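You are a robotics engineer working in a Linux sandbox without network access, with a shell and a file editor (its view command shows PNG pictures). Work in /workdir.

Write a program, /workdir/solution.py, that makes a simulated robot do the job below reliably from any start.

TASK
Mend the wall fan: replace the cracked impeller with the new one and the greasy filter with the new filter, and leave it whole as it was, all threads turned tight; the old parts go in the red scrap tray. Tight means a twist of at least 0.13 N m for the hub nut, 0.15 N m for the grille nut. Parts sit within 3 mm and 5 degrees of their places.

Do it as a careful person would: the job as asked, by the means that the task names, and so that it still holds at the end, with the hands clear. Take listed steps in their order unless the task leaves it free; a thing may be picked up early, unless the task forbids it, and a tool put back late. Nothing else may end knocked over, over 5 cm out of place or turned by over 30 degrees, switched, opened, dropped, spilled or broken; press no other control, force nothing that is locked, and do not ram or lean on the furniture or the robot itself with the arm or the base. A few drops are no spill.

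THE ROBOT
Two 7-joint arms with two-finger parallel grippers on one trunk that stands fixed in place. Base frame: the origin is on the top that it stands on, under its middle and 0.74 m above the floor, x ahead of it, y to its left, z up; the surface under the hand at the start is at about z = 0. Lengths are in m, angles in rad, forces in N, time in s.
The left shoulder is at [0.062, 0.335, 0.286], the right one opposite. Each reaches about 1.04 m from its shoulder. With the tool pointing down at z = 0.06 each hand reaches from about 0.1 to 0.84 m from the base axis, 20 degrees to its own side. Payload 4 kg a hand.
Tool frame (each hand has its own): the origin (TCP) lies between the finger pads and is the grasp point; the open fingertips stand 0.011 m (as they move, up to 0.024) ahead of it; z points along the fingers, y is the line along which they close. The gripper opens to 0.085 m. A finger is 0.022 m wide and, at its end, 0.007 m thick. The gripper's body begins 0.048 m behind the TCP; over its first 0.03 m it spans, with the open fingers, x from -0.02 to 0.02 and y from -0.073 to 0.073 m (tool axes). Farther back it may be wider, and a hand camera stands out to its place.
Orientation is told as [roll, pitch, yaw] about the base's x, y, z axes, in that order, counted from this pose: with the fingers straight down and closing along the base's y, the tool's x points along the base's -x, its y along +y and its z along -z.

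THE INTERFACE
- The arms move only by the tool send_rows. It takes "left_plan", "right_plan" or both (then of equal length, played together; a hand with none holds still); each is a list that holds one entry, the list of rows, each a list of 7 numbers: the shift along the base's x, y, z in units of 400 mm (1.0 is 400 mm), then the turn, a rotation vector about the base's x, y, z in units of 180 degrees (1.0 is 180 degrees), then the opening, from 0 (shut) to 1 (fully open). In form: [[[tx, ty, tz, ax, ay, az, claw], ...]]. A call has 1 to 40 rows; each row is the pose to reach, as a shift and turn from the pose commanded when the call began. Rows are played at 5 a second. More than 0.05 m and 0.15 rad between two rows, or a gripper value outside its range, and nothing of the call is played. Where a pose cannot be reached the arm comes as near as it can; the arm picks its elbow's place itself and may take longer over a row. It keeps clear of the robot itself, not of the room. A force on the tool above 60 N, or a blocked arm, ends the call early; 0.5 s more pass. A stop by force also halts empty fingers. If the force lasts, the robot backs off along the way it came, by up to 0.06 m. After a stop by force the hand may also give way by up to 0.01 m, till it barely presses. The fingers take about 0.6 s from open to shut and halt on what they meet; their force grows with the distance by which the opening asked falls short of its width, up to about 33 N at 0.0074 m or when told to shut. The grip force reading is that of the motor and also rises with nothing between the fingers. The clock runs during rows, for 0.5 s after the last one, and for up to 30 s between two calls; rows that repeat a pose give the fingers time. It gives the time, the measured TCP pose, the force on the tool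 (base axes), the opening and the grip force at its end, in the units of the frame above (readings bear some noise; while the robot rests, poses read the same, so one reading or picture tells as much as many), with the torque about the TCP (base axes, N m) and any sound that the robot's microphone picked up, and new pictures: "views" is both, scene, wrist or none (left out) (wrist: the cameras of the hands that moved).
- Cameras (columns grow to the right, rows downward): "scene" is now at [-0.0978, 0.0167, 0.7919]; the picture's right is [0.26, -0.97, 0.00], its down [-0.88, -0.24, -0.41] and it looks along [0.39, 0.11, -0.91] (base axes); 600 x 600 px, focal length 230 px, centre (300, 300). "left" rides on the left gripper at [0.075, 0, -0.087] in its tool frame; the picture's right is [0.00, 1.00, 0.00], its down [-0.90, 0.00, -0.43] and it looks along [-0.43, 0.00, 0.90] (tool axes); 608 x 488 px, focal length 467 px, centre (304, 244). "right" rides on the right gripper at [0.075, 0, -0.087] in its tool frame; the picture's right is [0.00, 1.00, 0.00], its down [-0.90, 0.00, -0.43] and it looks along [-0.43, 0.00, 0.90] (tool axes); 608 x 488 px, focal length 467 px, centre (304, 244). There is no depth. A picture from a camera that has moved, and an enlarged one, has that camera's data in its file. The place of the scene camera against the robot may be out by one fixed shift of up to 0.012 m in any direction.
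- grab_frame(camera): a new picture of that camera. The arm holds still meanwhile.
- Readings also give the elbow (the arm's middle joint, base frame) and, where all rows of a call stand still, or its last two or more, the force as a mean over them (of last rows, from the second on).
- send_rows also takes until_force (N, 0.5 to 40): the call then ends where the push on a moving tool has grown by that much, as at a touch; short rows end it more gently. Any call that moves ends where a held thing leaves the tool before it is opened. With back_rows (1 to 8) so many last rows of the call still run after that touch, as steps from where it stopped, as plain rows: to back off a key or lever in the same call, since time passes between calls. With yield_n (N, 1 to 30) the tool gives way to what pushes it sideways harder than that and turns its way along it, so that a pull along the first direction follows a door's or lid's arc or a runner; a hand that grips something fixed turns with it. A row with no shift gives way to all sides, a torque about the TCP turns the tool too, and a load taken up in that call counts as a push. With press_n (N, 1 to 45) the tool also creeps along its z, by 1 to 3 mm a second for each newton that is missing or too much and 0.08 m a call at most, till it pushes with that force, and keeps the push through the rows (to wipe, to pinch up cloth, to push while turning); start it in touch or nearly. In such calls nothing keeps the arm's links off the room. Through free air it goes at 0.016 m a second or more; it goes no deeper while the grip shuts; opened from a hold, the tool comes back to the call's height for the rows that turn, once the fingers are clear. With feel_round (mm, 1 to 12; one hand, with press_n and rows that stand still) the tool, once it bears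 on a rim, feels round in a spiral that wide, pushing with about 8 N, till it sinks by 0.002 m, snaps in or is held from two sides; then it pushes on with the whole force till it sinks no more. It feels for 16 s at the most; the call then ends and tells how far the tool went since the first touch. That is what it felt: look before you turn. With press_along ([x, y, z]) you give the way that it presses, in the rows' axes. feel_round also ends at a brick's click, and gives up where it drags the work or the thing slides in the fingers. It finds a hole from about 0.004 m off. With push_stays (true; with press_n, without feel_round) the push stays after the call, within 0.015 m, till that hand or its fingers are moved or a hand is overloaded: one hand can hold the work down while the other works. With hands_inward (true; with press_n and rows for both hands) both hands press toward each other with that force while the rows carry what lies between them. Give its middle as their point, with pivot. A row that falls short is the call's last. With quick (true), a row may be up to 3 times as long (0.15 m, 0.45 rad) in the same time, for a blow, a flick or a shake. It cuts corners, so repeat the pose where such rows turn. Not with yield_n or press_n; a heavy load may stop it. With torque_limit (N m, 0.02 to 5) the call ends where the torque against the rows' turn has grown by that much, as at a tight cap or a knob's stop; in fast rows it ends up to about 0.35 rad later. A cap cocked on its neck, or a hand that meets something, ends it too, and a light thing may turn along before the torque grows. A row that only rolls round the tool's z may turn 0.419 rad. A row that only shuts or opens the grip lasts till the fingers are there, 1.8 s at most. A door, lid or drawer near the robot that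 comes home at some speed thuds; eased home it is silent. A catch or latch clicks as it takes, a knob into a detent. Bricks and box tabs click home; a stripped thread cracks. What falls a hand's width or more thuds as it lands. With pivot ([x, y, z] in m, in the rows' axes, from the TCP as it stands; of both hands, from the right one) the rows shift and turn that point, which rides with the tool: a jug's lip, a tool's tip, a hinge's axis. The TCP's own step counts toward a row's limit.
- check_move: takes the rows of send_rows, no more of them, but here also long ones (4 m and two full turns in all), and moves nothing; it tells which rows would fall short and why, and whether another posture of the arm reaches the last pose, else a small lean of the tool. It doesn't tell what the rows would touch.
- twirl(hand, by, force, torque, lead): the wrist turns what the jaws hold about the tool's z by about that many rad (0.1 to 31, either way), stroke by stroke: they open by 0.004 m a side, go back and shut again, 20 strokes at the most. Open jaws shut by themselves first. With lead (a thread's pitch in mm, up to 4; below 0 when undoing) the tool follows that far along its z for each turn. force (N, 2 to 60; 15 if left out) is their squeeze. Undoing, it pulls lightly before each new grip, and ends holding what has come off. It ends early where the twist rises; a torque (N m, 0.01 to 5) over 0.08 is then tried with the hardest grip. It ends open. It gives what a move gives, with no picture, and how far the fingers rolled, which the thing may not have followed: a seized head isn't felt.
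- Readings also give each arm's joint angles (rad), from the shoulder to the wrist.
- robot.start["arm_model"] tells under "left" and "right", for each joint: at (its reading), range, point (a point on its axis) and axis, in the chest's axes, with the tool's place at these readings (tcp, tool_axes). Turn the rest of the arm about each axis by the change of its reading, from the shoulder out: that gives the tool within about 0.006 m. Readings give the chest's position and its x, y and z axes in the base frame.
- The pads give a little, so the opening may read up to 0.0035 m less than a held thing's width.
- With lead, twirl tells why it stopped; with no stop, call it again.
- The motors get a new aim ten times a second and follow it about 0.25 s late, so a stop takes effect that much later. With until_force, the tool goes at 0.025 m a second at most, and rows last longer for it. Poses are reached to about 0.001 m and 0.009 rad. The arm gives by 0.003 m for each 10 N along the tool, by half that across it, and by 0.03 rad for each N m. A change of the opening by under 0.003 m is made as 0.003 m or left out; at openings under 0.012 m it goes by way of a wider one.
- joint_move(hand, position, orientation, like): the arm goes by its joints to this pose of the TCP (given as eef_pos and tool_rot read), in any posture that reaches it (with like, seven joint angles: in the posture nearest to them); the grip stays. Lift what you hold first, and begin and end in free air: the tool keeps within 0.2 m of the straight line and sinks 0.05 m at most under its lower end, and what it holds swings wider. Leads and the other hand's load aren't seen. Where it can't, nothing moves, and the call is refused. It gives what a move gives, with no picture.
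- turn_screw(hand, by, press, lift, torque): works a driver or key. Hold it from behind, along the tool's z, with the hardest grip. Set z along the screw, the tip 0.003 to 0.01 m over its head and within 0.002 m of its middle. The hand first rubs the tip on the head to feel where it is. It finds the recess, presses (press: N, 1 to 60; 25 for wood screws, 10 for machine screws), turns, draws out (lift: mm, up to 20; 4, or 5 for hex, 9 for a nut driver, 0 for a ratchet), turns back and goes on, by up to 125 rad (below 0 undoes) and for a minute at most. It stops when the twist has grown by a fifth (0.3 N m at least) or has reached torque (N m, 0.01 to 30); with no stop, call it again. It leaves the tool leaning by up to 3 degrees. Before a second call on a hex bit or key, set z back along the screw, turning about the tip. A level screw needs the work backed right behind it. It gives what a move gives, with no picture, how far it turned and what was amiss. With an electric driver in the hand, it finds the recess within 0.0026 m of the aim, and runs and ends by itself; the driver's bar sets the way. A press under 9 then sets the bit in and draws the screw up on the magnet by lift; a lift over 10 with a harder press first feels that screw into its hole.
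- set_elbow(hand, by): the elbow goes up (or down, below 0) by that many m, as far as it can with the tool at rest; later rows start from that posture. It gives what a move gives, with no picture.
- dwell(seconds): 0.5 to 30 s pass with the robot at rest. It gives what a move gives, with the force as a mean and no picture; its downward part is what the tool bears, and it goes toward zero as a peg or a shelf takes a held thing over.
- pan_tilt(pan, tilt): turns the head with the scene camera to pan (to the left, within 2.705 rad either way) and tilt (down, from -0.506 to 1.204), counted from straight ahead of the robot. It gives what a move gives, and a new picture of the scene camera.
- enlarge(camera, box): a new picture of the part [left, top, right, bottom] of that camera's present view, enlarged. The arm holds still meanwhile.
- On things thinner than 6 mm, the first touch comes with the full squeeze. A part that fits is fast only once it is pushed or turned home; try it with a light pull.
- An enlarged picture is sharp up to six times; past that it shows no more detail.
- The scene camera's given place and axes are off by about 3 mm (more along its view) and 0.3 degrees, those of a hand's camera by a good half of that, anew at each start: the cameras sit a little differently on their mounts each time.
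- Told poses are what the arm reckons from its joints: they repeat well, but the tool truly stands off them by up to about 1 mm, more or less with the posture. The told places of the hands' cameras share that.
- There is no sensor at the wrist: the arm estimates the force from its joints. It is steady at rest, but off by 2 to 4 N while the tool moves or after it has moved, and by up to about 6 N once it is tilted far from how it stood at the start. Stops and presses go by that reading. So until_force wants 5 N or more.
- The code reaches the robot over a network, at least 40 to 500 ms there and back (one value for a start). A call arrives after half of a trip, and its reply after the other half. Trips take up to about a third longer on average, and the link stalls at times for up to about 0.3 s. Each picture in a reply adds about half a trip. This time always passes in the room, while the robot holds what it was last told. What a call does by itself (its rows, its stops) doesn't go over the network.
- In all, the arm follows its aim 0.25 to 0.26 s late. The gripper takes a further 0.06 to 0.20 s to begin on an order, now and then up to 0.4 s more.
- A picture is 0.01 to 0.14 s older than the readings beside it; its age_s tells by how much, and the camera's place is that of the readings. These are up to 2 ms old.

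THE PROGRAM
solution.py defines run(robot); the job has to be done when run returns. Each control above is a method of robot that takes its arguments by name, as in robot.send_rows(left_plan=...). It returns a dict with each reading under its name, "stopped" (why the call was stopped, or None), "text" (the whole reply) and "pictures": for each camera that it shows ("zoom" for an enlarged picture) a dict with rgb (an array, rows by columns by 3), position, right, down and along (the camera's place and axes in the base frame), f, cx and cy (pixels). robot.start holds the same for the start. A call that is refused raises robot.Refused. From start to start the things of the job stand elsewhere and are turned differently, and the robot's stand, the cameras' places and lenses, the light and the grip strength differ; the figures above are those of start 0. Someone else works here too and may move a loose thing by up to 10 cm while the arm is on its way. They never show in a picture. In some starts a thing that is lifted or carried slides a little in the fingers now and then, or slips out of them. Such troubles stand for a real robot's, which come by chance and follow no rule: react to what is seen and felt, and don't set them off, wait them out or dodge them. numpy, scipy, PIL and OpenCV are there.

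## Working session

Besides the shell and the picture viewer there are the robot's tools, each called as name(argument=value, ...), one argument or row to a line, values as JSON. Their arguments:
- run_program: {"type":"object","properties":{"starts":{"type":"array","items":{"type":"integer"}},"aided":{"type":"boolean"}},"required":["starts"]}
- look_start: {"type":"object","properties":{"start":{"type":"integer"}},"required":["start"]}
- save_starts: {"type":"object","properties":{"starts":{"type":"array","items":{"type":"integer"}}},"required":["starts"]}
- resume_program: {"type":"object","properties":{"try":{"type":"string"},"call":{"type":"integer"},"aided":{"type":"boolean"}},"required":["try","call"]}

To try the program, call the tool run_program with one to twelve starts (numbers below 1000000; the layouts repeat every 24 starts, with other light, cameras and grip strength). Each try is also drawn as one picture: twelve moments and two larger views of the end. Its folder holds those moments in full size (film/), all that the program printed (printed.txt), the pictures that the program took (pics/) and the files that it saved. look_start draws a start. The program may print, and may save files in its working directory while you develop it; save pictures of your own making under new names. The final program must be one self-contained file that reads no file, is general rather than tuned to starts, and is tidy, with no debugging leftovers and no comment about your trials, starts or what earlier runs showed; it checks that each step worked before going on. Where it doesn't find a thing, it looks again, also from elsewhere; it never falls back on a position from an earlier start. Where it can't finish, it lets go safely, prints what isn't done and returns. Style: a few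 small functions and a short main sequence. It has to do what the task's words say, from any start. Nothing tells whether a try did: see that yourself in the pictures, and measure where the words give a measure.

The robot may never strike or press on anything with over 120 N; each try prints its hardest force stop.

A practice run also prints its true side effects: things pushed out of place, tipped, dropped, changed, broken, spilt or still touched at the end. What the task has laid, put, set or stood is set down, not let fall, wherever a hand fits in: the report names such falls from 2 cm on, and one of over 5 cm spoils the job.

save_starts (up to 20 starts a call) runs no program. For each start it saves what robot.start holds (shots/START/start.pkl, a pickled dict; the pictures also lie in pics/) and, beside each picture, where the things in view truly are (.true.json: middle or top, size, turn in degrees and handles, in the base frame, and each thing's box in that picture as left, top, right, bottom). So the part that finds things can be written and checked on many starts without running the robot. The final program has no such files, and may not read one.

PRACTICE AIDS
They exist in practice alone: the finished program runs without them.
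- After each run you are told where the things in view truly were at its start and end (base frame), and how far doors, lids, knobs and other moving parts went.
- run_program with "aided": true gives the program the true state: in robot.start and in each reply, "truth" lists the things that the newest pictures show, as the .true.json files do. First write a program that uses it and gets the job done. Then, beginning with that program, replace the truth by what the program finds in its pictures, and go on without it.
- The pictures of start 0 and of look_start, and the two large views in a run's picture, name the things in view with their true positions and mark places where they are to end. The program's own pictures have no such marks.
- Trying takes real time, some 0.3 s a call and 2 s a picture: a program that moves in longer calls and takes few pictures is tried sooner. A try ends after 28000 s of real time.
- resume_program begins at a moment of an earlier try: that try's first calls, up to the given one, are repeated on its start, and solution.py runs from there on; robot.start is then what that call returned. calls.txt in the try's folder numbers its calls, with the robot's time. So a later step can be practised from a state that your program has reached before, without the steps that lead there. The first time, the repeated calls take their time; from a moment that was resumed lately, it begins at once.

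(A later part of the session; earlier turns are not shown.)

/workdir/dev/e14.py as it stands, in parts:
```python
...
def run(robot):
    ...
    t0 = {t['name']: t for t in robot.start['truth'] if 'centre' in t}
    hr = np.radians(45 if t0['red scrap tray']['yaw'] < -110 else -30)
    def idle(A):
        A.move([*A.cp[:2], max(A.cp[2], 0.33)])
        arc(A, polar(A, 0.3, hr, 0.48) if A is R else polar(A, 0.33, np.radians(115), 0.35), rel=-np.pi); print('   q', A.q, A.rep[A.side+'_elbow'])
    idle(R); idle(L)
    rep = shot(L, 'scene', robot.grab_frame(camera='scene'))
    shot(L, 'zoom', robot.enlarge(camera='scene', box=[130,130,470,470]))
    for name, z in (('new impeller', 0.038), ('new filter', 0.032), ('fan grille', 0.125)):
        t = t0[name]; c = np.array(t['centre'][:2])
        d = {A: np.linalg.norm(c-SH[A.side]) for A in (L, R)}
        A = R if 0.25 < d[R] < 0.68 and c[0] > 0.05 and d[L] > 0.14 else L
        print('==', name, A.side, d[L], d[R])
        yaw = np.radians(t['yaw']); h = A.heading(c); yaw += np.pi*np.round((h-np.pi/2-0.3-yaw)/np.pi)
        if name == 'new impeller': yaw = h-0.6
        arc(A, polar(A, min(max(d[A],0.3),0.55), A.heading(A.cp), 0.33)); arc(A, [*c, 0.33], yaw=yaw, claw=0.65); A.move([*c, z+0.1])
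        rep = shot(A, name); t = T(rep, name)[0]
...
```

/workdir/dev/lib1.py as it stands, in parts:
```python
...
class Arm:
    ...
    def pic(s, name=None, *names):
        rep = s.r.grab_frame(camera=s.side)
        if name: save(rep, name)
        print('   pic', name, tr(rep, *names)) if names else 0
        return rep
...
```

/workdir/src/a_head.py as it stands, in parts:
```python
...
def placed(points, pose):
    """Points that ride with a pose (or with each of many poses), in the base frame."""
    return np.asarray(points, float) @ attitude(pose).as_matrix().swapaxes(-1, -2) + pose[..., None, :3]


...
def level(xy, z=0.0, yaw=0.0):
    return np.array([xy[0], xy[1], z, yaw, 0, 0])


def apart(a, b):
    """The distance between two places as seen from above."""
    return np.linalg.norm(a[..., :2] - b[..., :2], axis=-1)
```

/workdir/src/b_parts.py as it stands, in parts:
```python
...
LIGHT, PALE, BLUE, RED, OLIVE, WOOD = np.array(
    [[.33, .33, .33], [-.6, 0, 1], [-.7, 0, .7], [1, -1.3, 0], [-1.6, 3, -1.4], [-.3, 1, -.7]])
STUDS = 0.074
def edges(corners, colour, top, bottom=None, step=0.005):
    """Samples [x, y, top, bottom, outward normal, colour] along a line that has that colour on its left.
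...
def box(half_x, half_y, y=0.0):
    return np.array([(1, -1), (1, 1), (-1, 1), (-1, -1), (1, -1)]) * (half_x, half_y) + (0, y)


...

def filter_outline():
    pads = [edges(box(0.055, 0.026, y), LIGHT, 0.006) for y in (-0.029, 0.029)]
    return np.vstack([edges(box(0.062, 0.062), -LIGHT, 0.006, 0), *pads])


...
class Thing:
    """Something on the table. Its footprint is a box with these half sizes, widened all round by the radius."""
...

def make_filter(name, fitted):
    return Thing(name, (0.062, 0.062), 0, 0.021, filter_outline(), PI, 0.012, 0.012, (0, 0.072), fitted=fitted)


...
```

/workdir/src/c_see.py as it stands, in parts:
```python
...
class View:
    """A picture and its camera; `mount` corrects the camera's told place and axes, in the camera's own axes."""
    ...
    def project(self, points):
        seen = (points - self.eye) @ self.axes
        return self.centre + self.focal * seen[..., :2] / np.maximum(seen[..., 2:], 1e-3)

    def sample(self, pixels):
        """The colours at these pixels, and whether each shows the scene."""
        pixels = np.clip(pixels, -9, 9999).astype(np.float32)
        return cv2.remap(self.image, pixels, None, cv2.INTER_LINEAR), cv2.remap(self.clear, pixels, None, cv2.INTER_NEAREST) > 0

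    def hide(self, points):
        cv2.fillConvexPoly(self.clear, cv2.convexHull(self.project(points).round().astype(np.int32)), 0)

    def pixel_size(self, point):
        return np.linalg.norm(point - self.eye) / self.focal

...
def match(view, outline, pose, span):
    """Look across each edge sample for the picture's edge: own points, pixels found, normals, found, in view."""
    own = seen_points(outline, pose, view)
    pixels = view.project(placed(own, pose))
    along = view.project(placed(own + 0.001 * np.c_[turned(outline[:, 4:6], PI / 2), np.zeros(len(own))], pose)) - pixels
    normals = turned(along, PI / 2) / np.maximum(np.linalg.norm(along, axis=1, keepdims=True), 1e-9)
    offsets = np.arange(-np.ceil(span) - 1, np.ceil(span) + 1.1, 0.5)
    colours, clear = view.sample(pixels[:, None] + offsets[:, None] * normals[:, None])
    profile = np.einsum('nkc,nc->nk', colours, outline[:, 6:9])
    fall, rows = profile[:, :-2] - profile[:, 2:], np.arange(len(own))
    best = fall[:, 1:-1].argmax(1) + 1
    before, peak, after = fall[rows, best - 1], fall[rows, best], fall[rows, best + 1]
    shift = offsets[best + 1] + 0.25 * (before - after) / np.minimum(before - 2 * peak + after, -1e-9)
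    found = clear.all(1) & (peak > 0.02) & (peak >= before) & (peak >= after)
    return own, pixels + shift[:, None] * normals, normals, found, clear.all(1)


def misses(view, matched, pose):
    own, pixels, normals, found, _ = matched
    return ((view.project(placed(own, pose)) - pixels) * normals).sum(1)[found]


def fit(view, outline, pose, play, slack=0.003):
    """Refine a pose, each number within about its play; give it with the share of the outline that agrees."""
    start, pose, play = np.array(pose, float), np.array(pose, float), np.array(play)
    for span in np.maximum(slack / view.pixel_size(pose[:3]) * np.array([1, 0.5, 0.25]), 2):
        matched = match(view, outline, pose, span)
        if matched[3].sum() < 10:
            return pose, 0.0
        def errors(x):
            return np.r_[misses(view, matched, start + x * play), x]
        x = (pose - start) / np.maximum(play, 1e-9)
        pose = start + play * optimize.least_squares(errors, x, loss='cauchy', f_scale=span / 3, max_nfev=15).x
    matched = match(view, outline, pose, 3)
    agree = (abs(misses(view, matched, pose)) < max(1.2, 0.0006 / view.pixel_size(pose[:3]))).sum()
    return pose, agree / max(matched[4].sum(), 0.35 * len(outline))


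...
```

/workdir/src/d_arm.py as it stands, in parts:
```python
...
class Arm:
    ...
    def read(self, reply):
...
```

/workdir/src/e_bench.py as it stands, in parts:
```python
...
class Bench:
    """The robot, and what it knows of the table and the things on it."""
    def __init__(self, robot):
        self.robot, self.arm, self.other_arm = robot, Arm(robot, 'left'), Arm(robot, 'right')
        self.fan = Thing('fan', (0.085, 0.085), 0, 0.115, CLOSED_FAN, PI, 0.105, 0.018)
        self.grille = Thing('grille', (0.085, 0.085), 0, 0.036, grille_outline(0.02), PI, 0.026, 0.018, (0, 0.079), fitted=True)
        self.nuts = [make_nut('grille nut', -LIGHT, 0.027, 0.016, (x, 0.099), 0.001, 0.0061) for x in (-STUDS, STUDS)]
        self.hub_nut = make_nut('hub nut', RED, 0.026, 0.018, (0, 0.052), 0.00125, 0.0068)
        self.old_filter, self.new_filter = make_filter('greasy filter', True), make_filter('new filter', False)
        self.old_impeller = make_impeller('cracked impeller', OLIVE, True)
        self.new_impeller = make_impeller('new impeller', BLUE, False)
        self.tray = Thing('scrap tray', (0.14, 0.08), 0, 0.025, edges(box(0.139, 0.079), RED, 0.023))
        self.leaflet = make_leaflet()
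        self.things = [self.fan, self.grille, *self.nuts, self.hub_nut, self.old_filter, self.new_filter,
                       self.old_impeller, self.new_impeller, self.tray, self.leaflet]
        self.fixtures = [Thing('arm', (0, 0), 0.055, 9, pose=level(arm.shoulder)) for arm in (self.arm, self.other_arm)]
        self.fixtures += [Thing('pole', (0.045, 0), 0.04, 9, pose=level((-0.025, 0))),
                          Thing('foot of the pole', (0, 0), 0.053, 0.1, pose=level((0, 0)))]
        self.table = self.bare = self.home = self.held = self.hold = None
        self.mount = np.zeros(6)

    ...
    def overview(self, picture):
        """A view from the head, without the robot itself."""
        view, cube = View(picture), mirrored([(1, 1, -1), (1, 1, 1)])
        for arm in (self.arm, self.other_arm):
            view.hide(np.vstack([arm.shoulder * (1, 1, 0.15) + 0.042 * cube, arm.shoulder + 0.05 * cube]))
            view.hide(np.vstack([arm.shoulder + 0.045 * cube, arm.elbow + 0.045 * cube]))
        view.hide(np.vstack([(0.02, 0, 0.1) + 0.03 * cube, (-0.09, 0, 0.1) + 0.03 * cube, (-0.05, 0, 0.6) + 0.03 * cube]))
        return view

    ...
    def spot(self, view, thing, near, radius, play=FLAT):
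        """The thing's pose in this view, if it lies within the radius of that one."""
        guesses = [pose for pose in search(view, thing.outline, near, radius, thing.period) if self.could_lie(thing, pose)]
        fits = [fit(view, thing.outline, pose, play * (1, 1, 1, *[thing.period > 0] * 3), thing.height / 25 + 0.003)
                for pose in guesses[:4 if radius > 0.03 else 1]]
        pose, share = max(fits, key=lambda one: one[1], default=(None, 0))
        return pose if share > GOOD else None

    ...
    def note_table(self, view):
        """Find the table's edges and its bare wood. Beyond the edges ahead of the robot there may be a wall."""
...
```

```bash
    """Draw the held part straight up, clear of what it stood on or in."""
    foot = bench.in_hand()[2]
    clear = 0.122 if bench.held.seat and bench.fan.holds(bench.arm.pose) else foot + 0.012
    if bench.arm.follow([bench.arm.pose + UP * max(clear - foot, 0.012)], 0.005, until_force=20):
        raise Trouble(f'the {bench.held.name} is stuck')


def hand_at(bench, target, yaw=None):
    """The hand's pose when the held part stands at the target; with a round part the hand takes the yaw given."""
    now = bench.in_hand()
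    target = level(target, target[2], target[3] if yaw is None else now[3] + yaw - bench.arm.pose[3])
    hand = carried(bench.arm.pose, now, target)
    hand[3] = bench.arm.heading(hand) + (hand[3] - bench.arm.heading(hand)) % (2 * PI) - 2 * PI
    return hand


def plan_place(bench, targets):
    """The first of the targets to which the held part can go as it is held, and the hand's yaw there if that is free."""
    part, lean = bench.held, hand_at(bench, bench.in_hand())[4]
    for target in targets:
        hand, cost = hand_for(bench, part, target, lean, bench.arm.pose[3] - bench.in_hand()[3])
        if cost < np.inf:
            return target, hand[3] if part.radius else None
    raise Trouble(f'there is no place for the {part.name}')


def release(bench):
    """Let go of the held part where it stands, and draw the hand up."""
    arm, part = bench.arm, bench.held
    bench.set_pose(part, bench.in_hand() * (1, 1, 1, 1, 0, 0))
    bench.held = None
    arm.grip(part.width + 0.013)
    arm.follow([arm.pose + UP * HOVER], 0.02)


def set_down(bench, targets):
    """Stand the held part at the first of these poses that suits, and see where it has come to rest."""
    arm, part = bench.arm, bench.held
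    target, yaw = plan_place(bench, targets)
    travel(bench, hand_at(bench, target, yaw) + UP * 0.015)
    measure_hold(bench, bench.look())
    if arm.lower(hand_at(bench, target, yaw), 0.008) > 0.007:
        arm.follow([arm.pose + UP * 0.015])
        raise Trouble(f'something is in the way of the {part.name}')
    release(bench)
    find(bench, part)


def let_go(bench):
    """After a trouble: set down what the hand still holds, and bring the hand up."""
    arm, part = bench.arm, bench.held
    if part and arm.width > part.width - 0.006:
        try:
            lift(bench)
            return set_down(bench, free_spots(bench, part, arm.pose))
        except Trouble:
            if bench.held and arm.width > part.width - 0.006:
                arm.lower(arm.pose - UP * bench.in_hand()[2], 0.008)
                return release(bench)
    if bench.held:
        bench.set_pose(part, level(bench.in_hand(), 0, bench.in_hand()[3]))
        bench.held = None
    arm.grip(max(arm.opening, arm.width + 0.012))
    arm.follow([arm.pose + UP * max(0.16 - arm.pose[2], 0.02)])

EOF
cat > src/h_steps.py <<'EOF'

# ---------------------------------------------------------------- threads and seats

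STROKE = TURN_HIGH - TURN_LOW
TIGHT = 0.22    # N m, with a margin over what either nut needs


def on_axis(bench, nut, height, turn):
    """The hand's pose on a nut that stands so far up its thread."""
    return level(nut.pose, nut.seat[1] + height + nut.pinch, bench.arm.heading(nut.pose) + turn)


def stroke(bench, nut, height, way):
    """Take a new grip on the nut and turn it as far as the wrist goes: 1 undoes it, -1 does it up. Tell if it bound."""
    arm, share = bench.arm, np.linspace(0, 1, 13)[:, None]
    start = on_axis(bench, nut, height, TURN_LOW if way > 0 else TURN_HIGH)
    if abs(start[3] - arm.pose[3]) > 0.05:
        arm.play(arm.pose + share * YAW * (start[3] - arm.pose[3]), nut.width + 0.012)
    arm.follow([start])
    turning = arm.pose + share * way * STROKE * (YAW + UP * nut.pitch / (2 * PI))
    return arm.play(turning, 0, **({} if way > 0 else {'torque_limit': 0.3}))


def unscrew(bench, nut):
    """Undo a nut and lift it off."""
    approach(bench, nut, lambda: on_axis(bench, nut, max(nut.pose[2] - nut.seat[1], 0), TURN_LOW))
    for height in np.arange(0, nut.travel - nut.pitch, STROKE * nut.pitch / (2 * PI)):
        stroke(bench, nut, height, 1)
    if 'still held' not in bench.arm.twirl(by=-31, force=20, lead=-1000 * nut.pitch)[0]:
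        raise Trouble(f'the {nut.name} has not come off')
    take_hold(bench, nut)
    lift(bench)


def run_down(bench, nut):
    """Start the held nut, which stands on the tip of its thread, and turn it most of the way down."""
    arm, start, rise = bench.arm, bench.in_hand(), STROKE * nut.pitch / (2 * PI)
    arm.follow([carried(arm.pose, start, start - share * (STROKE * YAW + rise * UP)) for share in np.linspace(0, 1, 20)])
    nut.pose, bench.held = bench.seat_of(nut), None
    bench.set_fitted(nut, True)
    for height in np.arange(nut.travel - rise, 1.2 * rise, -rise):
        if stroke(bench, nut, height, -1):
            break


def tighten(bench, nut):
    """Turn the nut between the fingers until it takes the torque, and once more to be sure that it stays."""
    for by in (20, 2, 2):
        stopped, rolled = bench.arm.twirl(by=by, force=15, torque=TIGHT, lead=1000 * nut.pitch)
        if 'torque' in stopped and rolled < 0.3:
            return
    raise Trouble(f'the {nut.name} has not come tight')


def seats(bench, part):
    seat = bench.seat_of(part) + UP * part.travel
    return [seat, seat + YAW * PI] if part is bench.new_filter else [seat]


def lower_into_seat(bench, part):
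    """Line the held part up over its place in the fan and lower it until it sits there."""
    arm = bench.arm
    target, yaw = plan_place(bench, seats(bench, part))
    yaw, flip = arm.heading(target) + TURN_HIGH if part.pitch else yaw, target[3] - bench.fan.pose[3]
    for nudge in [(0, 0), (0, 0), *turned([0.0013, 0], np.arange(4) * PI / 2)]:
        for _ in range(3):
            above = hand_at(bench, seats(bench, part)[0] + YAW * flip, yaw)
            travel(bench, above + UP * (0.14 - target[2]))
            view = bench.look()
            measure_hold(bench, view)
            view.hide(placed(np.vstack([part.footprint(z, 0.002) for z in (0, part.height)]), bench.in_hand()))
            if part is not bench.grille and not bench.see(view, bench.fan, bench.fan.pose, 0.11):
                raise Trouble('the fan is not where it was')
            goal = hand_at(bench, seats(bench, part)[0] + YAW * flip + np.r_[nudge, 0, 0, 0, 0], yaw)
            if apart(goal, arm.pose) < 0.01:
                break
        height = arm.lower(goal, 0.006)
        if abs(height + 0.001) < 0.003:
            return
        arm.follow([arm.pose + UP * (0.125 - bench.in_hand()[2])], 0.01)
    raise Trouble(f'the {part.name} does not go into its place')


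def sits_right(bench, part):
    """Look whether a part lies in its place in the fan."""
    view = bench.look()
    bench.see(view, bench.fan, bench.fan.pose, 0.02)
    seat = bench.seat_of(part)
    pose = bench.spot(view, part, seat, 0.008, LOOSE * (0.05, 0.05, 1, 1, 1, 1) if part.pitch else LOOSE)
    return pose is not None and np.linalg.norm(pose[:3] - seat[:3]) < 0.0028 and abs(pose[4:]).max() < 0.05


# ---------------------------------------------------------------- the steps

def survey(bench):
    """Get both arms out of the head's view and find everything on the table."""
    if bench.other_arm.pose[2] < 0.7:
        bench.other_arm.raise_high()
    stand_aside(bench)
    things, middle = [bench.leaflet, bench.fan, bench.tray, bench.new_filter, bench.new_impeller], level((0.25, 0.15))
    views = [bench.overview(bench.robot.grab_frame(camera='scene')['pictures']['scene'])]
    for pan in (None, 0.8, -0.2):
        if pan and any(thing.pose is None for thing in things):
            views.append(bench.overview(bench.robot.pan_tilt(pan=pan, tilt=1.2)['pictures']['scene']))
        for thing in things:
            if thing.pose is None:
                bench.see(views[-1], thing, middle, 0.65)
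    if bench.leaflet.pose is None or bench.fan.pose is None:
        raise Trouble('the fan or the leaflet is not to be seen')
    if bench.table is None:
        bench.note_table(views[0])
    for thing in things:
        if thing.pose is None and not any(bench.see(view, thing, *where) for view, *where in lookouts(bench, middle)):
            raise Trouble(f'the {thing.name} is nowhere to be seen')


def make_room(bench):
    """If the fan stands too close to the arm to be worked on, move it a little."""
    fan = bench.fan
    for place in work_places(bench):
        if apart(place, fan.pose) == 0 and place[3] == fan.pose[3]:
            return
        if plan_grip(bench, fan, [place]) is not None:
            pick(bench, fan, lambda: [place])
            bench.home = fan.pose if bench.home is None else bench.home
            return set_down(bench, [place])
    raise Trouble('there is no room to work on the fan')


def calibrate(bench):
    """Look at the fan from all sides to learn how the hand's camera sits on its mount."""
    views, poses = [], []
    for turn, z in ((-1.1, 0.21), (-2.5, 0.16), (-3.9, 0.21), (-5.3, 0.17)):
        hover(bench, bench.fan.pose, z, turn)
        views.append(bench.look())
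        poses.append(bench.spot(views[-1], bench.fan, bench.fan.pose, 0.03, LOOSE))
        if poses[-1] is None or apart(poses[-1], poses[0]) > 0.012:
            find(bench, bench.fan)
            raise Trouble('the fan is not where it was')
    bench.mount, pose = find_mount(views, bench.fan.outline, poses)
    bench.set_pose(bench.fan, pose)


def take_off(bench, part):
    """Take a part off the fan and stand it on the table."""
    def spots():
        return free_spots(bench, part, bench.fan.pose)
    if part.fitted and part.pitch:
        unscrew(bench, part)
    else:
        pick(bench, part, spots)
    set_down(bench, spots())


def scrap(bench, part):
    """Take an old part out of the fan and lay it in the tray."""
    tray = bench.tray

    def spots():
        ends = [tray.pose[:2] + turned([x, y], tray.pose[3]) for y in (0, -0.01, 0.01)[:3 if part.radius else 1] for x in (-0.064, 0.064)]
        return [level(end, 0.004, tray.pose[3] + k * PI / 2) for end in ends for k in range(1 if part.radius else 4)
                if all(other.distance(end) > 0.055 for other in bench.obstacles(part, tray))]
    hover(bench, tray.pose, 0.24)
    find(bench, tray)
    pick(bench, part, spots)
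    set_down(bench, spots())
    hover(bench, tray.pose, 0.24)
    find(bench, tray)
    if not tray.holds(placed(part.footprint(), part.pose), 0.002).all():
        raise Trouble(f'the {part.name} is not in the tray')


def fetch(bench, part):
    """Take up a part with the hand upright; if it lies badly for that, first move it to a better place."""
    for _ in range(3):
        if plan_grip(bench, part, seats(bench, part), [0]) is not None:
            return pick(bench, part, lambda: seats(bench, part), [0])
        pick(bench, part, lambda: free_spots(bench, part, bench.fan.pose))
        set_down(bench, [spot for spot in free_spots(bench, part, bench.fan.pose)])
    raise Trouble(f'there is no way to grip the {part.name}')


def put_on(bench, part):
    """Put a part in its place in the fan; a nut is turned tight."""
    if part.fitted:
        take_off(bench, part)
    if part is bench.grille:
        hover(bench, bench.fan.pose, 0.2)
        find(bench, bench.fan)
    fetch(bench, part)
    lower_into_seat(bench, part)
    if part.pitch:
        run_down(bench, part)
        tighten(bench, part)
        bench.arm.follow([bench.arm.pose + UP * 0.05], 0.02)
    else:
        release(bench)
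        bench.set_fitted(part, True)
    if not sits_right(bench, part):
        raise Trouble(f'the {part.name} does not sit right')


def put_back(bench):
    """Stand the fan where it stood."""
    if bench.home is not None:
        pick(bench, bench.fan, lambda: [bench.home * (1, 1, 0, 1, 0, 0)])
        set_down(bench, [bench.home * (1, 1, 0, 1, 0, 0)])
        if apart(bench.fan.pose, bench.home) > 0.02:
            raise Trouble('the fan is not back in its place')


def persist(bench, step, *parts):
    """Do a step, if need be several times; tell whether it worked."""
    for _ in range(6):
        try:
            step(bench, *parts)
            return True
        except (Trouble, bench.robot.Refused) as trouble:
            print(f'Trouble: {trouble}')
        try:
            let_go(bench)
        except (Trouble, bench.robot.Refused) as trouble:
            print(f'Trouble: {trouble}')
    return False


def run(robot):
    bench = Bench(robot)
    steps = [('find the things', survey),
             ('make room to work', make_room),
             ('set up the camera', calibrate),
             ('take off the first grille nut', take_off, bench.nuts[0]),
             ('take off the second grille nut', take_off, bench.nuts[1]),
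             ('take off the grille', take_off, bench.grille),
             ('scrap the greasy filter', scrap, bench.old_filter),
             ('take off the hub nut', take_off, bench.hub_nut),
             ('scrap the cracked impeller', scrap, bench.old_impeller),
             ('fit the new impeller', put_on, bench.new_impeller),
             ('tighten the hub nut', put_on, bench.hub_nut),
             ('fit the new filter', put_on, bench.new_filter),
             ('fit the grille', put_on, bench.grille),
             ('tighten the first grille nut', put_on, bench.nuts[0]),
             ('tighten the second grille nut', put_on, bench.nuts[1]),
             ('put the fan back', put_back)]
    while steps and persist(bench, *steps[0][1:]):
        steps.pop(0)
    persist(bench, stand_aside)
    print('Not done: ' + '; '.join(step[0] for step in steps) if steps else 'The fan is mended.')
EOF
cat > dev/build.sh <<'EOF'
#!/bin/bash
cd /workdir; cat src/[a-h]_*.py > dev/final.py
if [ "$1" = final ]; then cp dev/final.py solution.py; else cat dev/final.py dev/logger.py "$@" > solution.py; fi
EOF
chmod +x dev/build.sh; cat src/[a-h]_*.py | wc; python - <<'EOF'
import pickle
r=pickle.load(open('/workdir/runs/016_start11/ga.pkl','rb')); print(r.keys()); print(r['text'])
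EOF
```

```text
   1085    6848   54124
dict_keys(['stopped', 'text', 'taken', 'truth', 'pictures'])
taken
```

```bash
cd /workdir; cat > dev/t_survey.py <<'EOF'
import sys,pickle,json,time
exec(open('/workdir/dev/final.py').read())
class Fake: pass
ims=[]
for s in map(int,sys.argv[1:]):
    L=pickle.load(open(f'runs/017_start{s}/log.pkl','rb'))
    tr={t['name']:t for t in json.load(open(f'shots/{s}/pics/000_scene.true.json'))['things'] if 'centre' in t}
    r=Fake(); r.start=pickle.load(open(f'shots/{s}/start.pkl','rb')); b=Bench(r)
    b.arm.elbow=np.array([0.0,0.46,0.68]); pic=L[0]['pics']['scene']; v=b.overview(pic); im=pic['rgb'].copy(); im[v.clear==0]//=2
    out=[]; t0=time.time()
    for th,n in ((b.leaflet,'leaflet'),(b.fan,'fan housing'),(b.tray,'red scrap tray'),(b.new_filter,'new filter'),(b.new_impeller,'new impeller')):
        if b.see(v,th,level((0.25,0.15)),0.65): out.append(f"{n[-6:]} {np.round((th.pose[:2]-tr[n]['centre'][:2])*1000).astype(int)} q{fit(v,th.outline,th.pose,FLAT)[1]:.2f}")
        else: out.append(n+' MISSING')
    b.note_table(v); print(s,' | '.join(out),'table',np.round(b.table.pose[[0,1,3]],2),np.round(b.table.half,3),round(time.time()-t0,1))
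    cv2.polylines(im,[v.project(placed(np.c_[box(*b.table.half),np.zeros(5)],b.table.pose)).astype('i4')],True,(0,255,0),1)
    im[(v.clear>0),2]=255; ims.append(im)
while len(ims)%3: ims.append(ims[0]*0)
cv2.imwrite('/tmp/a.png',np.vstack([np.hstack(ims[i:i+3]) for i in range(0,min(len(ims),6),3)])[...,::-1])
EOF
dev/build.sh final; python dev/t_survey.py 0 2 5 6 8 22 1 3 13 15 20
```

```text
0 eaflet [-4 -3] q1.00 | ousing [-4 -3] q0.98 | p tray [-12 -13] q0.98 | filter [-10   1] q0.95 | new impeller MISSING table [0.3  0.15 0.  ] [0.353 0.693] 3.6
2 eaflet [-5  4] q0.99 | ousing [1 8] q0.94 | p tray [-9  1] q0.82 | filter [-2  7] q0.96 | peller [-3  7] q1.00 table [0.39 0.25 0.79] [0.695 0.355] 4.1
5 eaflet [ 0 -5] q0.99 | ousing [ 2 -4] q0.97 | p tray [-5 -8] q0.89 | filter [107 412] q0.80 | peller [ 1 -4] q1.00 table [0.39 0.24 0.79] [0.692 0.353] 4.8
6 eaflet [-768 -484] q0.82 | ousing [ 1 -7] q0.98 | p tray [ -7 -11] q0.85 | new filter MISSING | peller [  1 -11] q1.00 table [0.49 0.33 0.79] [0.455 0.353] 4.9
8 eaflet [-1  8] q0.93 | ousing [-2  8] q0.97 | p tray [-394 -134] q0.78 | new filter MISSING | peller [-4  8] q1.00 table [0.21 0.26 0.  ] [0.45  0.695] 5.2
22 eaflet [ 1 -6] q0.99 | ousing [ 2 -2] q1.00 | p tray [ -6 -11] q0.96 | filter [-2 -2] q0.95 | new impeller MISSING table [0.31 0.05 1.57] [0.692 0.358] 4.2
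1 eaflet [12 -2] q1.00 | ousing [11 -2] q1.00 | p tray [ -1 -16] q0.98 | filter [9 0] q0.96 | peller [ 8 -2] q1.00 table [0.32 0.15 0.  ] [0.358 0.695] 4.3
3 eaflet [12 -4] q1.00 | ousing [ 9 -3] q0.99 | p tray [  0 -16] q0.98 | filter [-104  325] q0.71 | peller [ 6 -6] q1.00 table [0.32 0.14 0.  ] [0.355 0.692] 4.2
13 eaflet [3 2] q0.98 | ousing [5 4] q0.98 | p tray [-8 -6] q0.81 | filter [136 519] q0.82 | peller [1 2] q1.00 table [0.39 0.24 0.79] [0.685 0.353] 5.6
15 eaflet [-14  -7] q0.97 | ousing [-10  -5] q0.99 | p tray [-19 -12] q0.86 | filter [-12  -7] q0.97 | new impeller MISSING table [0.38 0.24 0.79] [0.695 0.355] 4.8
20 eaflet [-9 -1] q0.99 | ousing [-9  0] q0.99 | p tray [-18 -13] q0.96 | filter [-13   1] q0.96 | new impeller MISSING table [0.3  0.15 1.57] [0.695 0.355] 4.8
```

View /tmp/a.png

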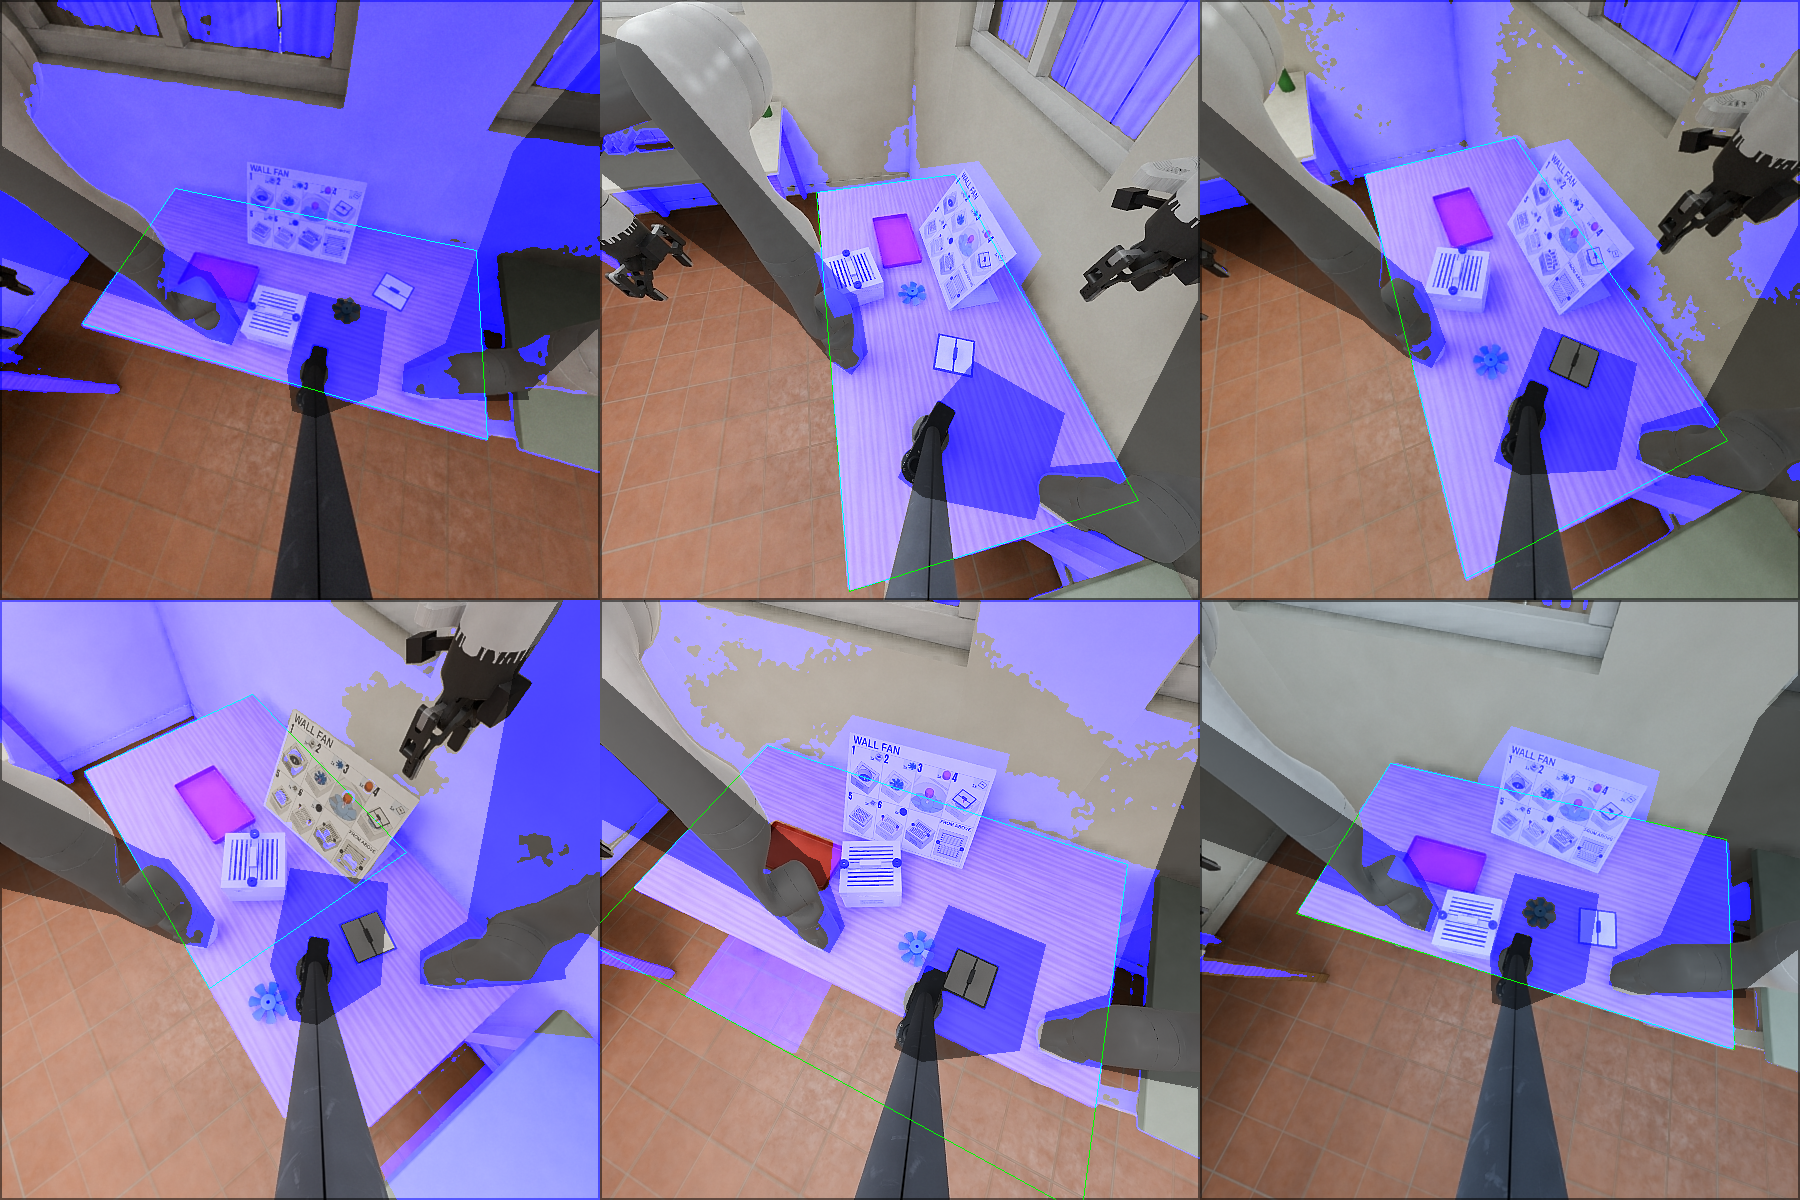

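```bash
cd /workdir; cat > dev/t4.py <<'EOF'
import sys,pickle,json,time
exec(open('/workdir/dev/final.py').read())
class Fake: pass
S=(0,1,2,3,5,6,8,13,15,20,22)
def contrast(v,o,p):
    own,pix,n,found,vis=match(v,o,p,2)
    c,_=v.sample(pix[:,None]+np.array([-1.5,1.5])[:,None]*n[:,None]); d=np.einsum('nkc,nc->nk',c,o[:,6:9]); d=d[:,0]-d[:,1]
    cols,g=np.unique(o[:,6:9],axis=0,return_inverse=True)
    return {tuple(c):np.percentile(d[(g.ravel()==k)&vis],[15,50]) for k,c in enumerate(cols) if ((g.ravel()==k)&vis).sum()>5}
R={}
TE=[]
for s in S:
    L=pickle.load(open(f'runs/017_start{s}/log.pkl','rb'))
    tr={t['name']:t for t in json.load(open(f'shots/{s}/pics/000_scene.true.json'))['things'] if 'centre' in t}
    r=Fake(); r.start=pickle.load(open(f'shots/{s}/start.pkl','rb')); b=Bench(r)
    v=View(L[0]['pics']['scene']); off=np.zeros(2)
    for th,n in ((b.fan,'fan housing'),(b.leaflet,'leaflet'),(b.tray,'red scrap tray'),(b.new_filter,'new filter'),(b.new_impeller,'new impeller')):
        p0=level(tr[n]['centre']+np.r_[off,0],0,np.radians(tr[n]['yaw'])+PI/2*(n=='leaflet')); p,q=fit(v,th.outline,p0,FLAT,0.012)
        if th is b.fan: p=b.spot(v,th,p0,0.02); off=p[:2]-tr[n]['centre'][:2]
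        if th is b.tray: TE.append((v,p0))
        for k,c in contrast(v,th.outline,p).items(): R.setdefault(('scene',n,k),[]).append(c)
    for l in L[2:]:
        th={'new filter':b.new_filter,'new impeller':b.new_impeller,'fan grille':b.fan}.get(l['tag']); t=[t for t in l['truth'] if t['name']==l['tag']]
        if th and t and apart(np.array(t[0]['centre']),l['p'])<0.02:
            v=View(l['pics'][l['side']]); v.clear[300:]=0; p,q=fit(v,th.outline,level(t[0]['centre'],0,np.radians(t[0]['yaw'])),LOOSE)
            for k,c in contrast(v,th.outline,p).items(): R.setdefault(('hand',l['tag'],k),[]).append(c)
for k,c in R.items(): c=np.array(c); print(k[0],k[1],np.round(k[2],1),'p15 min/med',c[:,0].min().round(2),np.median(c[:,0]).round(2),'p50 min/med',c[:,1].min().round(2),np.median(c[:,1]).round(2))
for h,zt,zb in ((0,.025,0),(0,.025,.012),(-.001,.025,.008),(-.002,.025,.006),(-.003,.025,.004),(0,.025,.018)):
    o=edges(box(0.14+h,0.08+h),RED,zt,zb); E=[fit(v,o,p,FLAT,0.012) for v,p in TE]
    print(h,zt,zb,np.round(np.mean([(e[0]-p)[:2]*1000 for e,(v,p) in zip(E,TE)],0),1),np.round([e[1] for e in E],2))
EOF
python dev/t4.py
```

```text
scene fan housing [-0.6  0.   1. ] p15 min/med 0.01 0.17 p50 min/med 0.23 0.3
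scene fan housing [-0.3 -0.3 -0.3] p15 min/med 0.24 0.33 p50 min/med 0.34 0.46
scene leaflet [-0.6  0.   1. ] p15 min/med 0.08 0.1 p50 min/med 0.12 0.26
scene red scrap tray [ 1.  -1.3  0. ] p15 min/med 0.01 0.28 p50 min/med 0.36 0.47
scene new filter [-0.3 -0.3 -0.3] p15 min/med 0.03 0.17 p50 min/med 0.13 0.24
scene new filter [0.3 0.3 0.3] p15 min/med 0.37 0.51 p50 min/med 0.59 0.72
scene new impeller [-0.7  0.   0.7] p15 min/med 0.27 0.33 p50 min/med 0.39 0.44
scene new impeller [-0.3 -0.3 -0.3] p15 min/med 0.14 0.31 p50 min/med 0.21 0.35
hand new impeller [-0.7  0.   0.7] p15 min/med 0.25 0.38 p50 min/med 0.38 0.47
hand new impeller [-0.3 -0.3 -0.3] p15 min/med 0.34 0.38 p50 min/med 0.4 0.48
hand new filter [-0.3 -0.3 -0.3] p15 min/med 0.06 0.11 p50 min/med 0.17 0.22
hand new filter [0.3 0.3 0.3] p15 min/med 0.38 0.64 p50 min/med 0.56 0.73
hand fan grille [-0.6  0.   1. ] p15 min/med 0.02 0.15 p50 min/med 0.16 0.26
hand fan grille [-0.3 -0.3 -0.3] p15 min/med 0.38 0.52 p50 min/med 0.56 0.68
0 0.025 0 [10.1  8.7] [0.84 0.82 1.   0.83 0.92 0.94 0.47 0.99 0.96 0.83 0.89]
0 0.025 0.012 [-0.6 -1. ] [0.83 0.81 1.   0.81 0.92 0.94 0.51 0.96 0.97 0.8  0.88]
-0.001 0.025 0.008 [-1.2 -1.4] [0.84 0.82 1.   0.82 0.91 0.94 0.51 0.99 0.96 0.82 0.89]
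-0.002 0.025 0.006 [-3. -3.] [0.83 0.82 1.   0.82 0.91 0.94 0.52 0.99 0.96 0.83 0.89]
-0.003 0.025 0.004 [-5.4 -4.9] [0.83 0.82 1.   0.82 0.91 0.94 0.53 0.99 0.95 0.83 0.88]
0 0.025 0.018 [-4.  -4.3] [0.83 0.81 0.99 0.81 0.87 0.91 0.53 0.97 0.94 0.8  0.87]
```

```bash
cd /workdir; python - <<'EOF'
import re
def sub(f,a,b,n=1):
    s=open(f).read(); assert a in s,(f,a); open(f,'w').write(s.replace(a,b) if n==0 else s.replace(a,b,n))
f='src/c_see.py'
sub(f,'''own points, pixels found, normals, found, in view."""''','''own points, pixels found, normals, strength, in view."""''')
sub(f,"offsets = np.arange(-np.ceil(span) - 1, np.ceil(span) + 1.1, 0.5)","offsets = np.arange(-np.ceil(span) - 1.5, np.ceil(span) + 1.6, 0.5)")
sub(f,"profile[:, :-2] - profile[:, 2:]","profile[:, :-4] - profile[:, 4:]")
sub(f,"offsets[best + 1]","offsets[best + 2]")
sub(f,'''    found = clear.all(1) & (peak > 0.02) & (peak >= before) & (peak >= after)
    return own, pixels + shift[:, None] * normals, normals, found, clear.all(1)''','''    found = clear.all(1) & (peak > 0.035) & (peak >= before) & (peak >= after)
    return own, pixels + shift[:, None] * normals, normals, found * np.minimum(peak / 0.09, 1), clear.all(1)''')
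sub(f,'''    own, pixels, normals, found, _ = matched
    return ((view.project(placed(own, pose)) - pixels) * normals).sum(1)[found]''','''    """By how many pixels the outline at this pose misses each edge that was found."""
    own, pixels, normals, strength, _ = matched
    return ((view.project(placed(own, pose)) - pixels) * normals).sum(1)[strength > 0]''')
sub(f,'''    agree = (abs(misses(view, matched, pose)) < max(1.2, 0.0006 / view.pixel_size(pose[:3]))).sum()
    return pose, agree / max(matched[4].sum(), 0.35 * len(outline))''','''    close = abs(misses(view, matched, pose)) < max(1.2, 0.0006 / view.pixel_size(pose[:3]))
    return pose, matched[3][matched[3] > 0][close].sum() / max(matched[4].sum(), 0.35 * len(outline))''')
f='src/b_parts.py'
sub(f,"[[.33, .33, .33], [-.6, 0, 1], [-.7, 0, .7], [1, -1.3, 0], [-1.6, 3, -1.4], [-.3, 1, -.7]]","[[.33, .33, .33], [-.6, 0, 1], [-.4, 0, .4], [.6, -.8, 0], [-1.1, 2, -.9], [-.3, 1, -.7]]")
sub(f,'''def filter_outline():
    pads = [edges(box(0.055, 0.026, y), LIGHT, 0.006)''','''def filter_outline(colour):
    pads = [edges(box(0.055, 0.026, y), colour, 0.006)''')
sub(f,'''def make_filter(name, fitted):
    return Thing(name, (0.062, 0.062), 0, 0.021, filter_outline(),''','''def make_filter(name, colour, fitted):
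    return Thing(name, (0.062, 0.062), 0, 0.021, filter_outline(colour),''')
f='src/e_bench.py'
sub(f,"        self.old_filter, self.new_filter = make_filter('greasy filter', True), make_filter('new filter', False)","        self.old_filter = make_filter('greasy filter', -BLUE, True)\n        self.new_filter = make_filter('new filter', 0.4 * LIGHT, False)")
sub(f,"edges(box(0.139, 0.079), RED, 0.023)","edges(box(0.14, 0.08), RED, 0.025, 0.012)")
sub(f,"        view.hide(np.vstack([(0.02, 0, 0.1) + 0.03 * cube, (-0.09, 0, 0.1) + 0.03 * cube, (-0.05, 0, 0.6) + 0.03 * cube]))\n","")
sub(f,"Thing('pole', (0.045, 0), 0.04, 9, pose=level((-0.025, 0)))","Thing('pole', (0.11, 0), 0.036, 9, pose=level((-0.085, 0)))")
sub(f,"-LIGHT, 0.027","-0.7 * LIGHT, 0.027")
EOF
cat > dev/sub.py <<'EOF'
def sub(f,a,b,n=1):
    f='/workdir/src/'+[x for x in __import__('os').listdir('/workdir/src') if x.startswith(f)][0]
    s=open(f).read(); assert a in s,(f,a); assert n==0 or s.count(a)==1,('many',f,a); open(f,'w').write(s.replace(a,b))
EOF
dev/build.sh final; python dev/t_survey.py 0 2 5 6 8 22 1 3 13 15 20
```

```text
0 eaflet [-5 -3] q0.98 | ousing [-3 -3] q0.91 | p tray [-2  0] q1.00 | filter [-12   2] q0.94 | peller [-4 -3] q0.99 table [0.3  0.15 0.  ] [0.353 0.692] 3.8
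2 eaflet [-5  4] q0.94 | ousing [1 7] q0.94 | p tray [-4  4] q0.99 | filter [-3  7] q0.97 | peller [-3  8] q0.97 table [0.39 0.25 0.79] [0.695 0.355] 4.4
5 eaflet [ 0 -5] q0.98 | ousing [ 2 -4] q0.96 | p tray [ 2 -4] q0.93 | filter [-2 -3] q0.97 | peller [ 1 -4] q0.99 table [0.39 0.24 0.79] [0.695 0.355] 4.9
6 eaflet [ 3 -7] q0.95 | ousing [ 2 -7] q1.00 | p tray [ 0 -7] q0.93 | filter [ 0 -7] q0.97 | peller [  1 -11] q1.00 table [0.32 0.16 0.79] [0.692 0.355] 5.1
8 eaflet [-2  8] q0.85 | ousing [-2  8] q0.95 | p tray [-6  6] q0.83 | filter [-3  8] q0.93 | peller [-4  8] q0.99 table [0.3  0.26 0.  ] [0.355 0.695] 5.0
22 eaflet [ 1 -6] q0.90 | ousing [ 2 -1] q0.98 | p tray [ 4 -3] q1.00 | filter [-4 -1] q0.97 | peller [-1 -2] q0.99 table [0.31 0.05 1.57] [0.693 0.358] 4.0
1 eaflet [12 -3] q0.97 | ousing [11 -1] q0.94 | p tray [10 -3] q1.00 | filter [8 0] q0.97 | peller [ 8 -2] q0.99 table [0.32 0.15 1.57] [0.695 0.355] 4.2
3 eaflet [11 -4] q0.99 | ousing [10 -2] q0.93 | p tray [11 -3] q0.99 | filter [ 7 -2] q0.97 | peller [ 6 -6] q0.99 table [0.31 0.15 0.  ] [0.353 0.69 ] 4.1
13 eaflet [2 2] q0.95 | ousing [5 4] q0.98 | p tray [4 1] q0.97 | filter [3 5] q0.96 | peller [3 3] q0.99 table [0.39 0.24 0.79] [0.685 0.355] 5.7
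15 eaflet [-14  -7] q0.95 | ousing [-10  -5] q0.98 | p tray [-10  -6] q0.97 | filter [-13  -7] q0.97 | peller [-11  -5] q0.98 table [0.38 0.23 0.79] [0.695 0.36 ] 5.1
20 eaflet [-9 -1] q0.96 | ousing [-9  0] q0.99 | p tray [-7  1] q0.99 | filter [-15   2] q0.97 | peller [-10  -1] q0.99 table [0.3  0.15 0.  ] [0.36  0.695] 5.0
```

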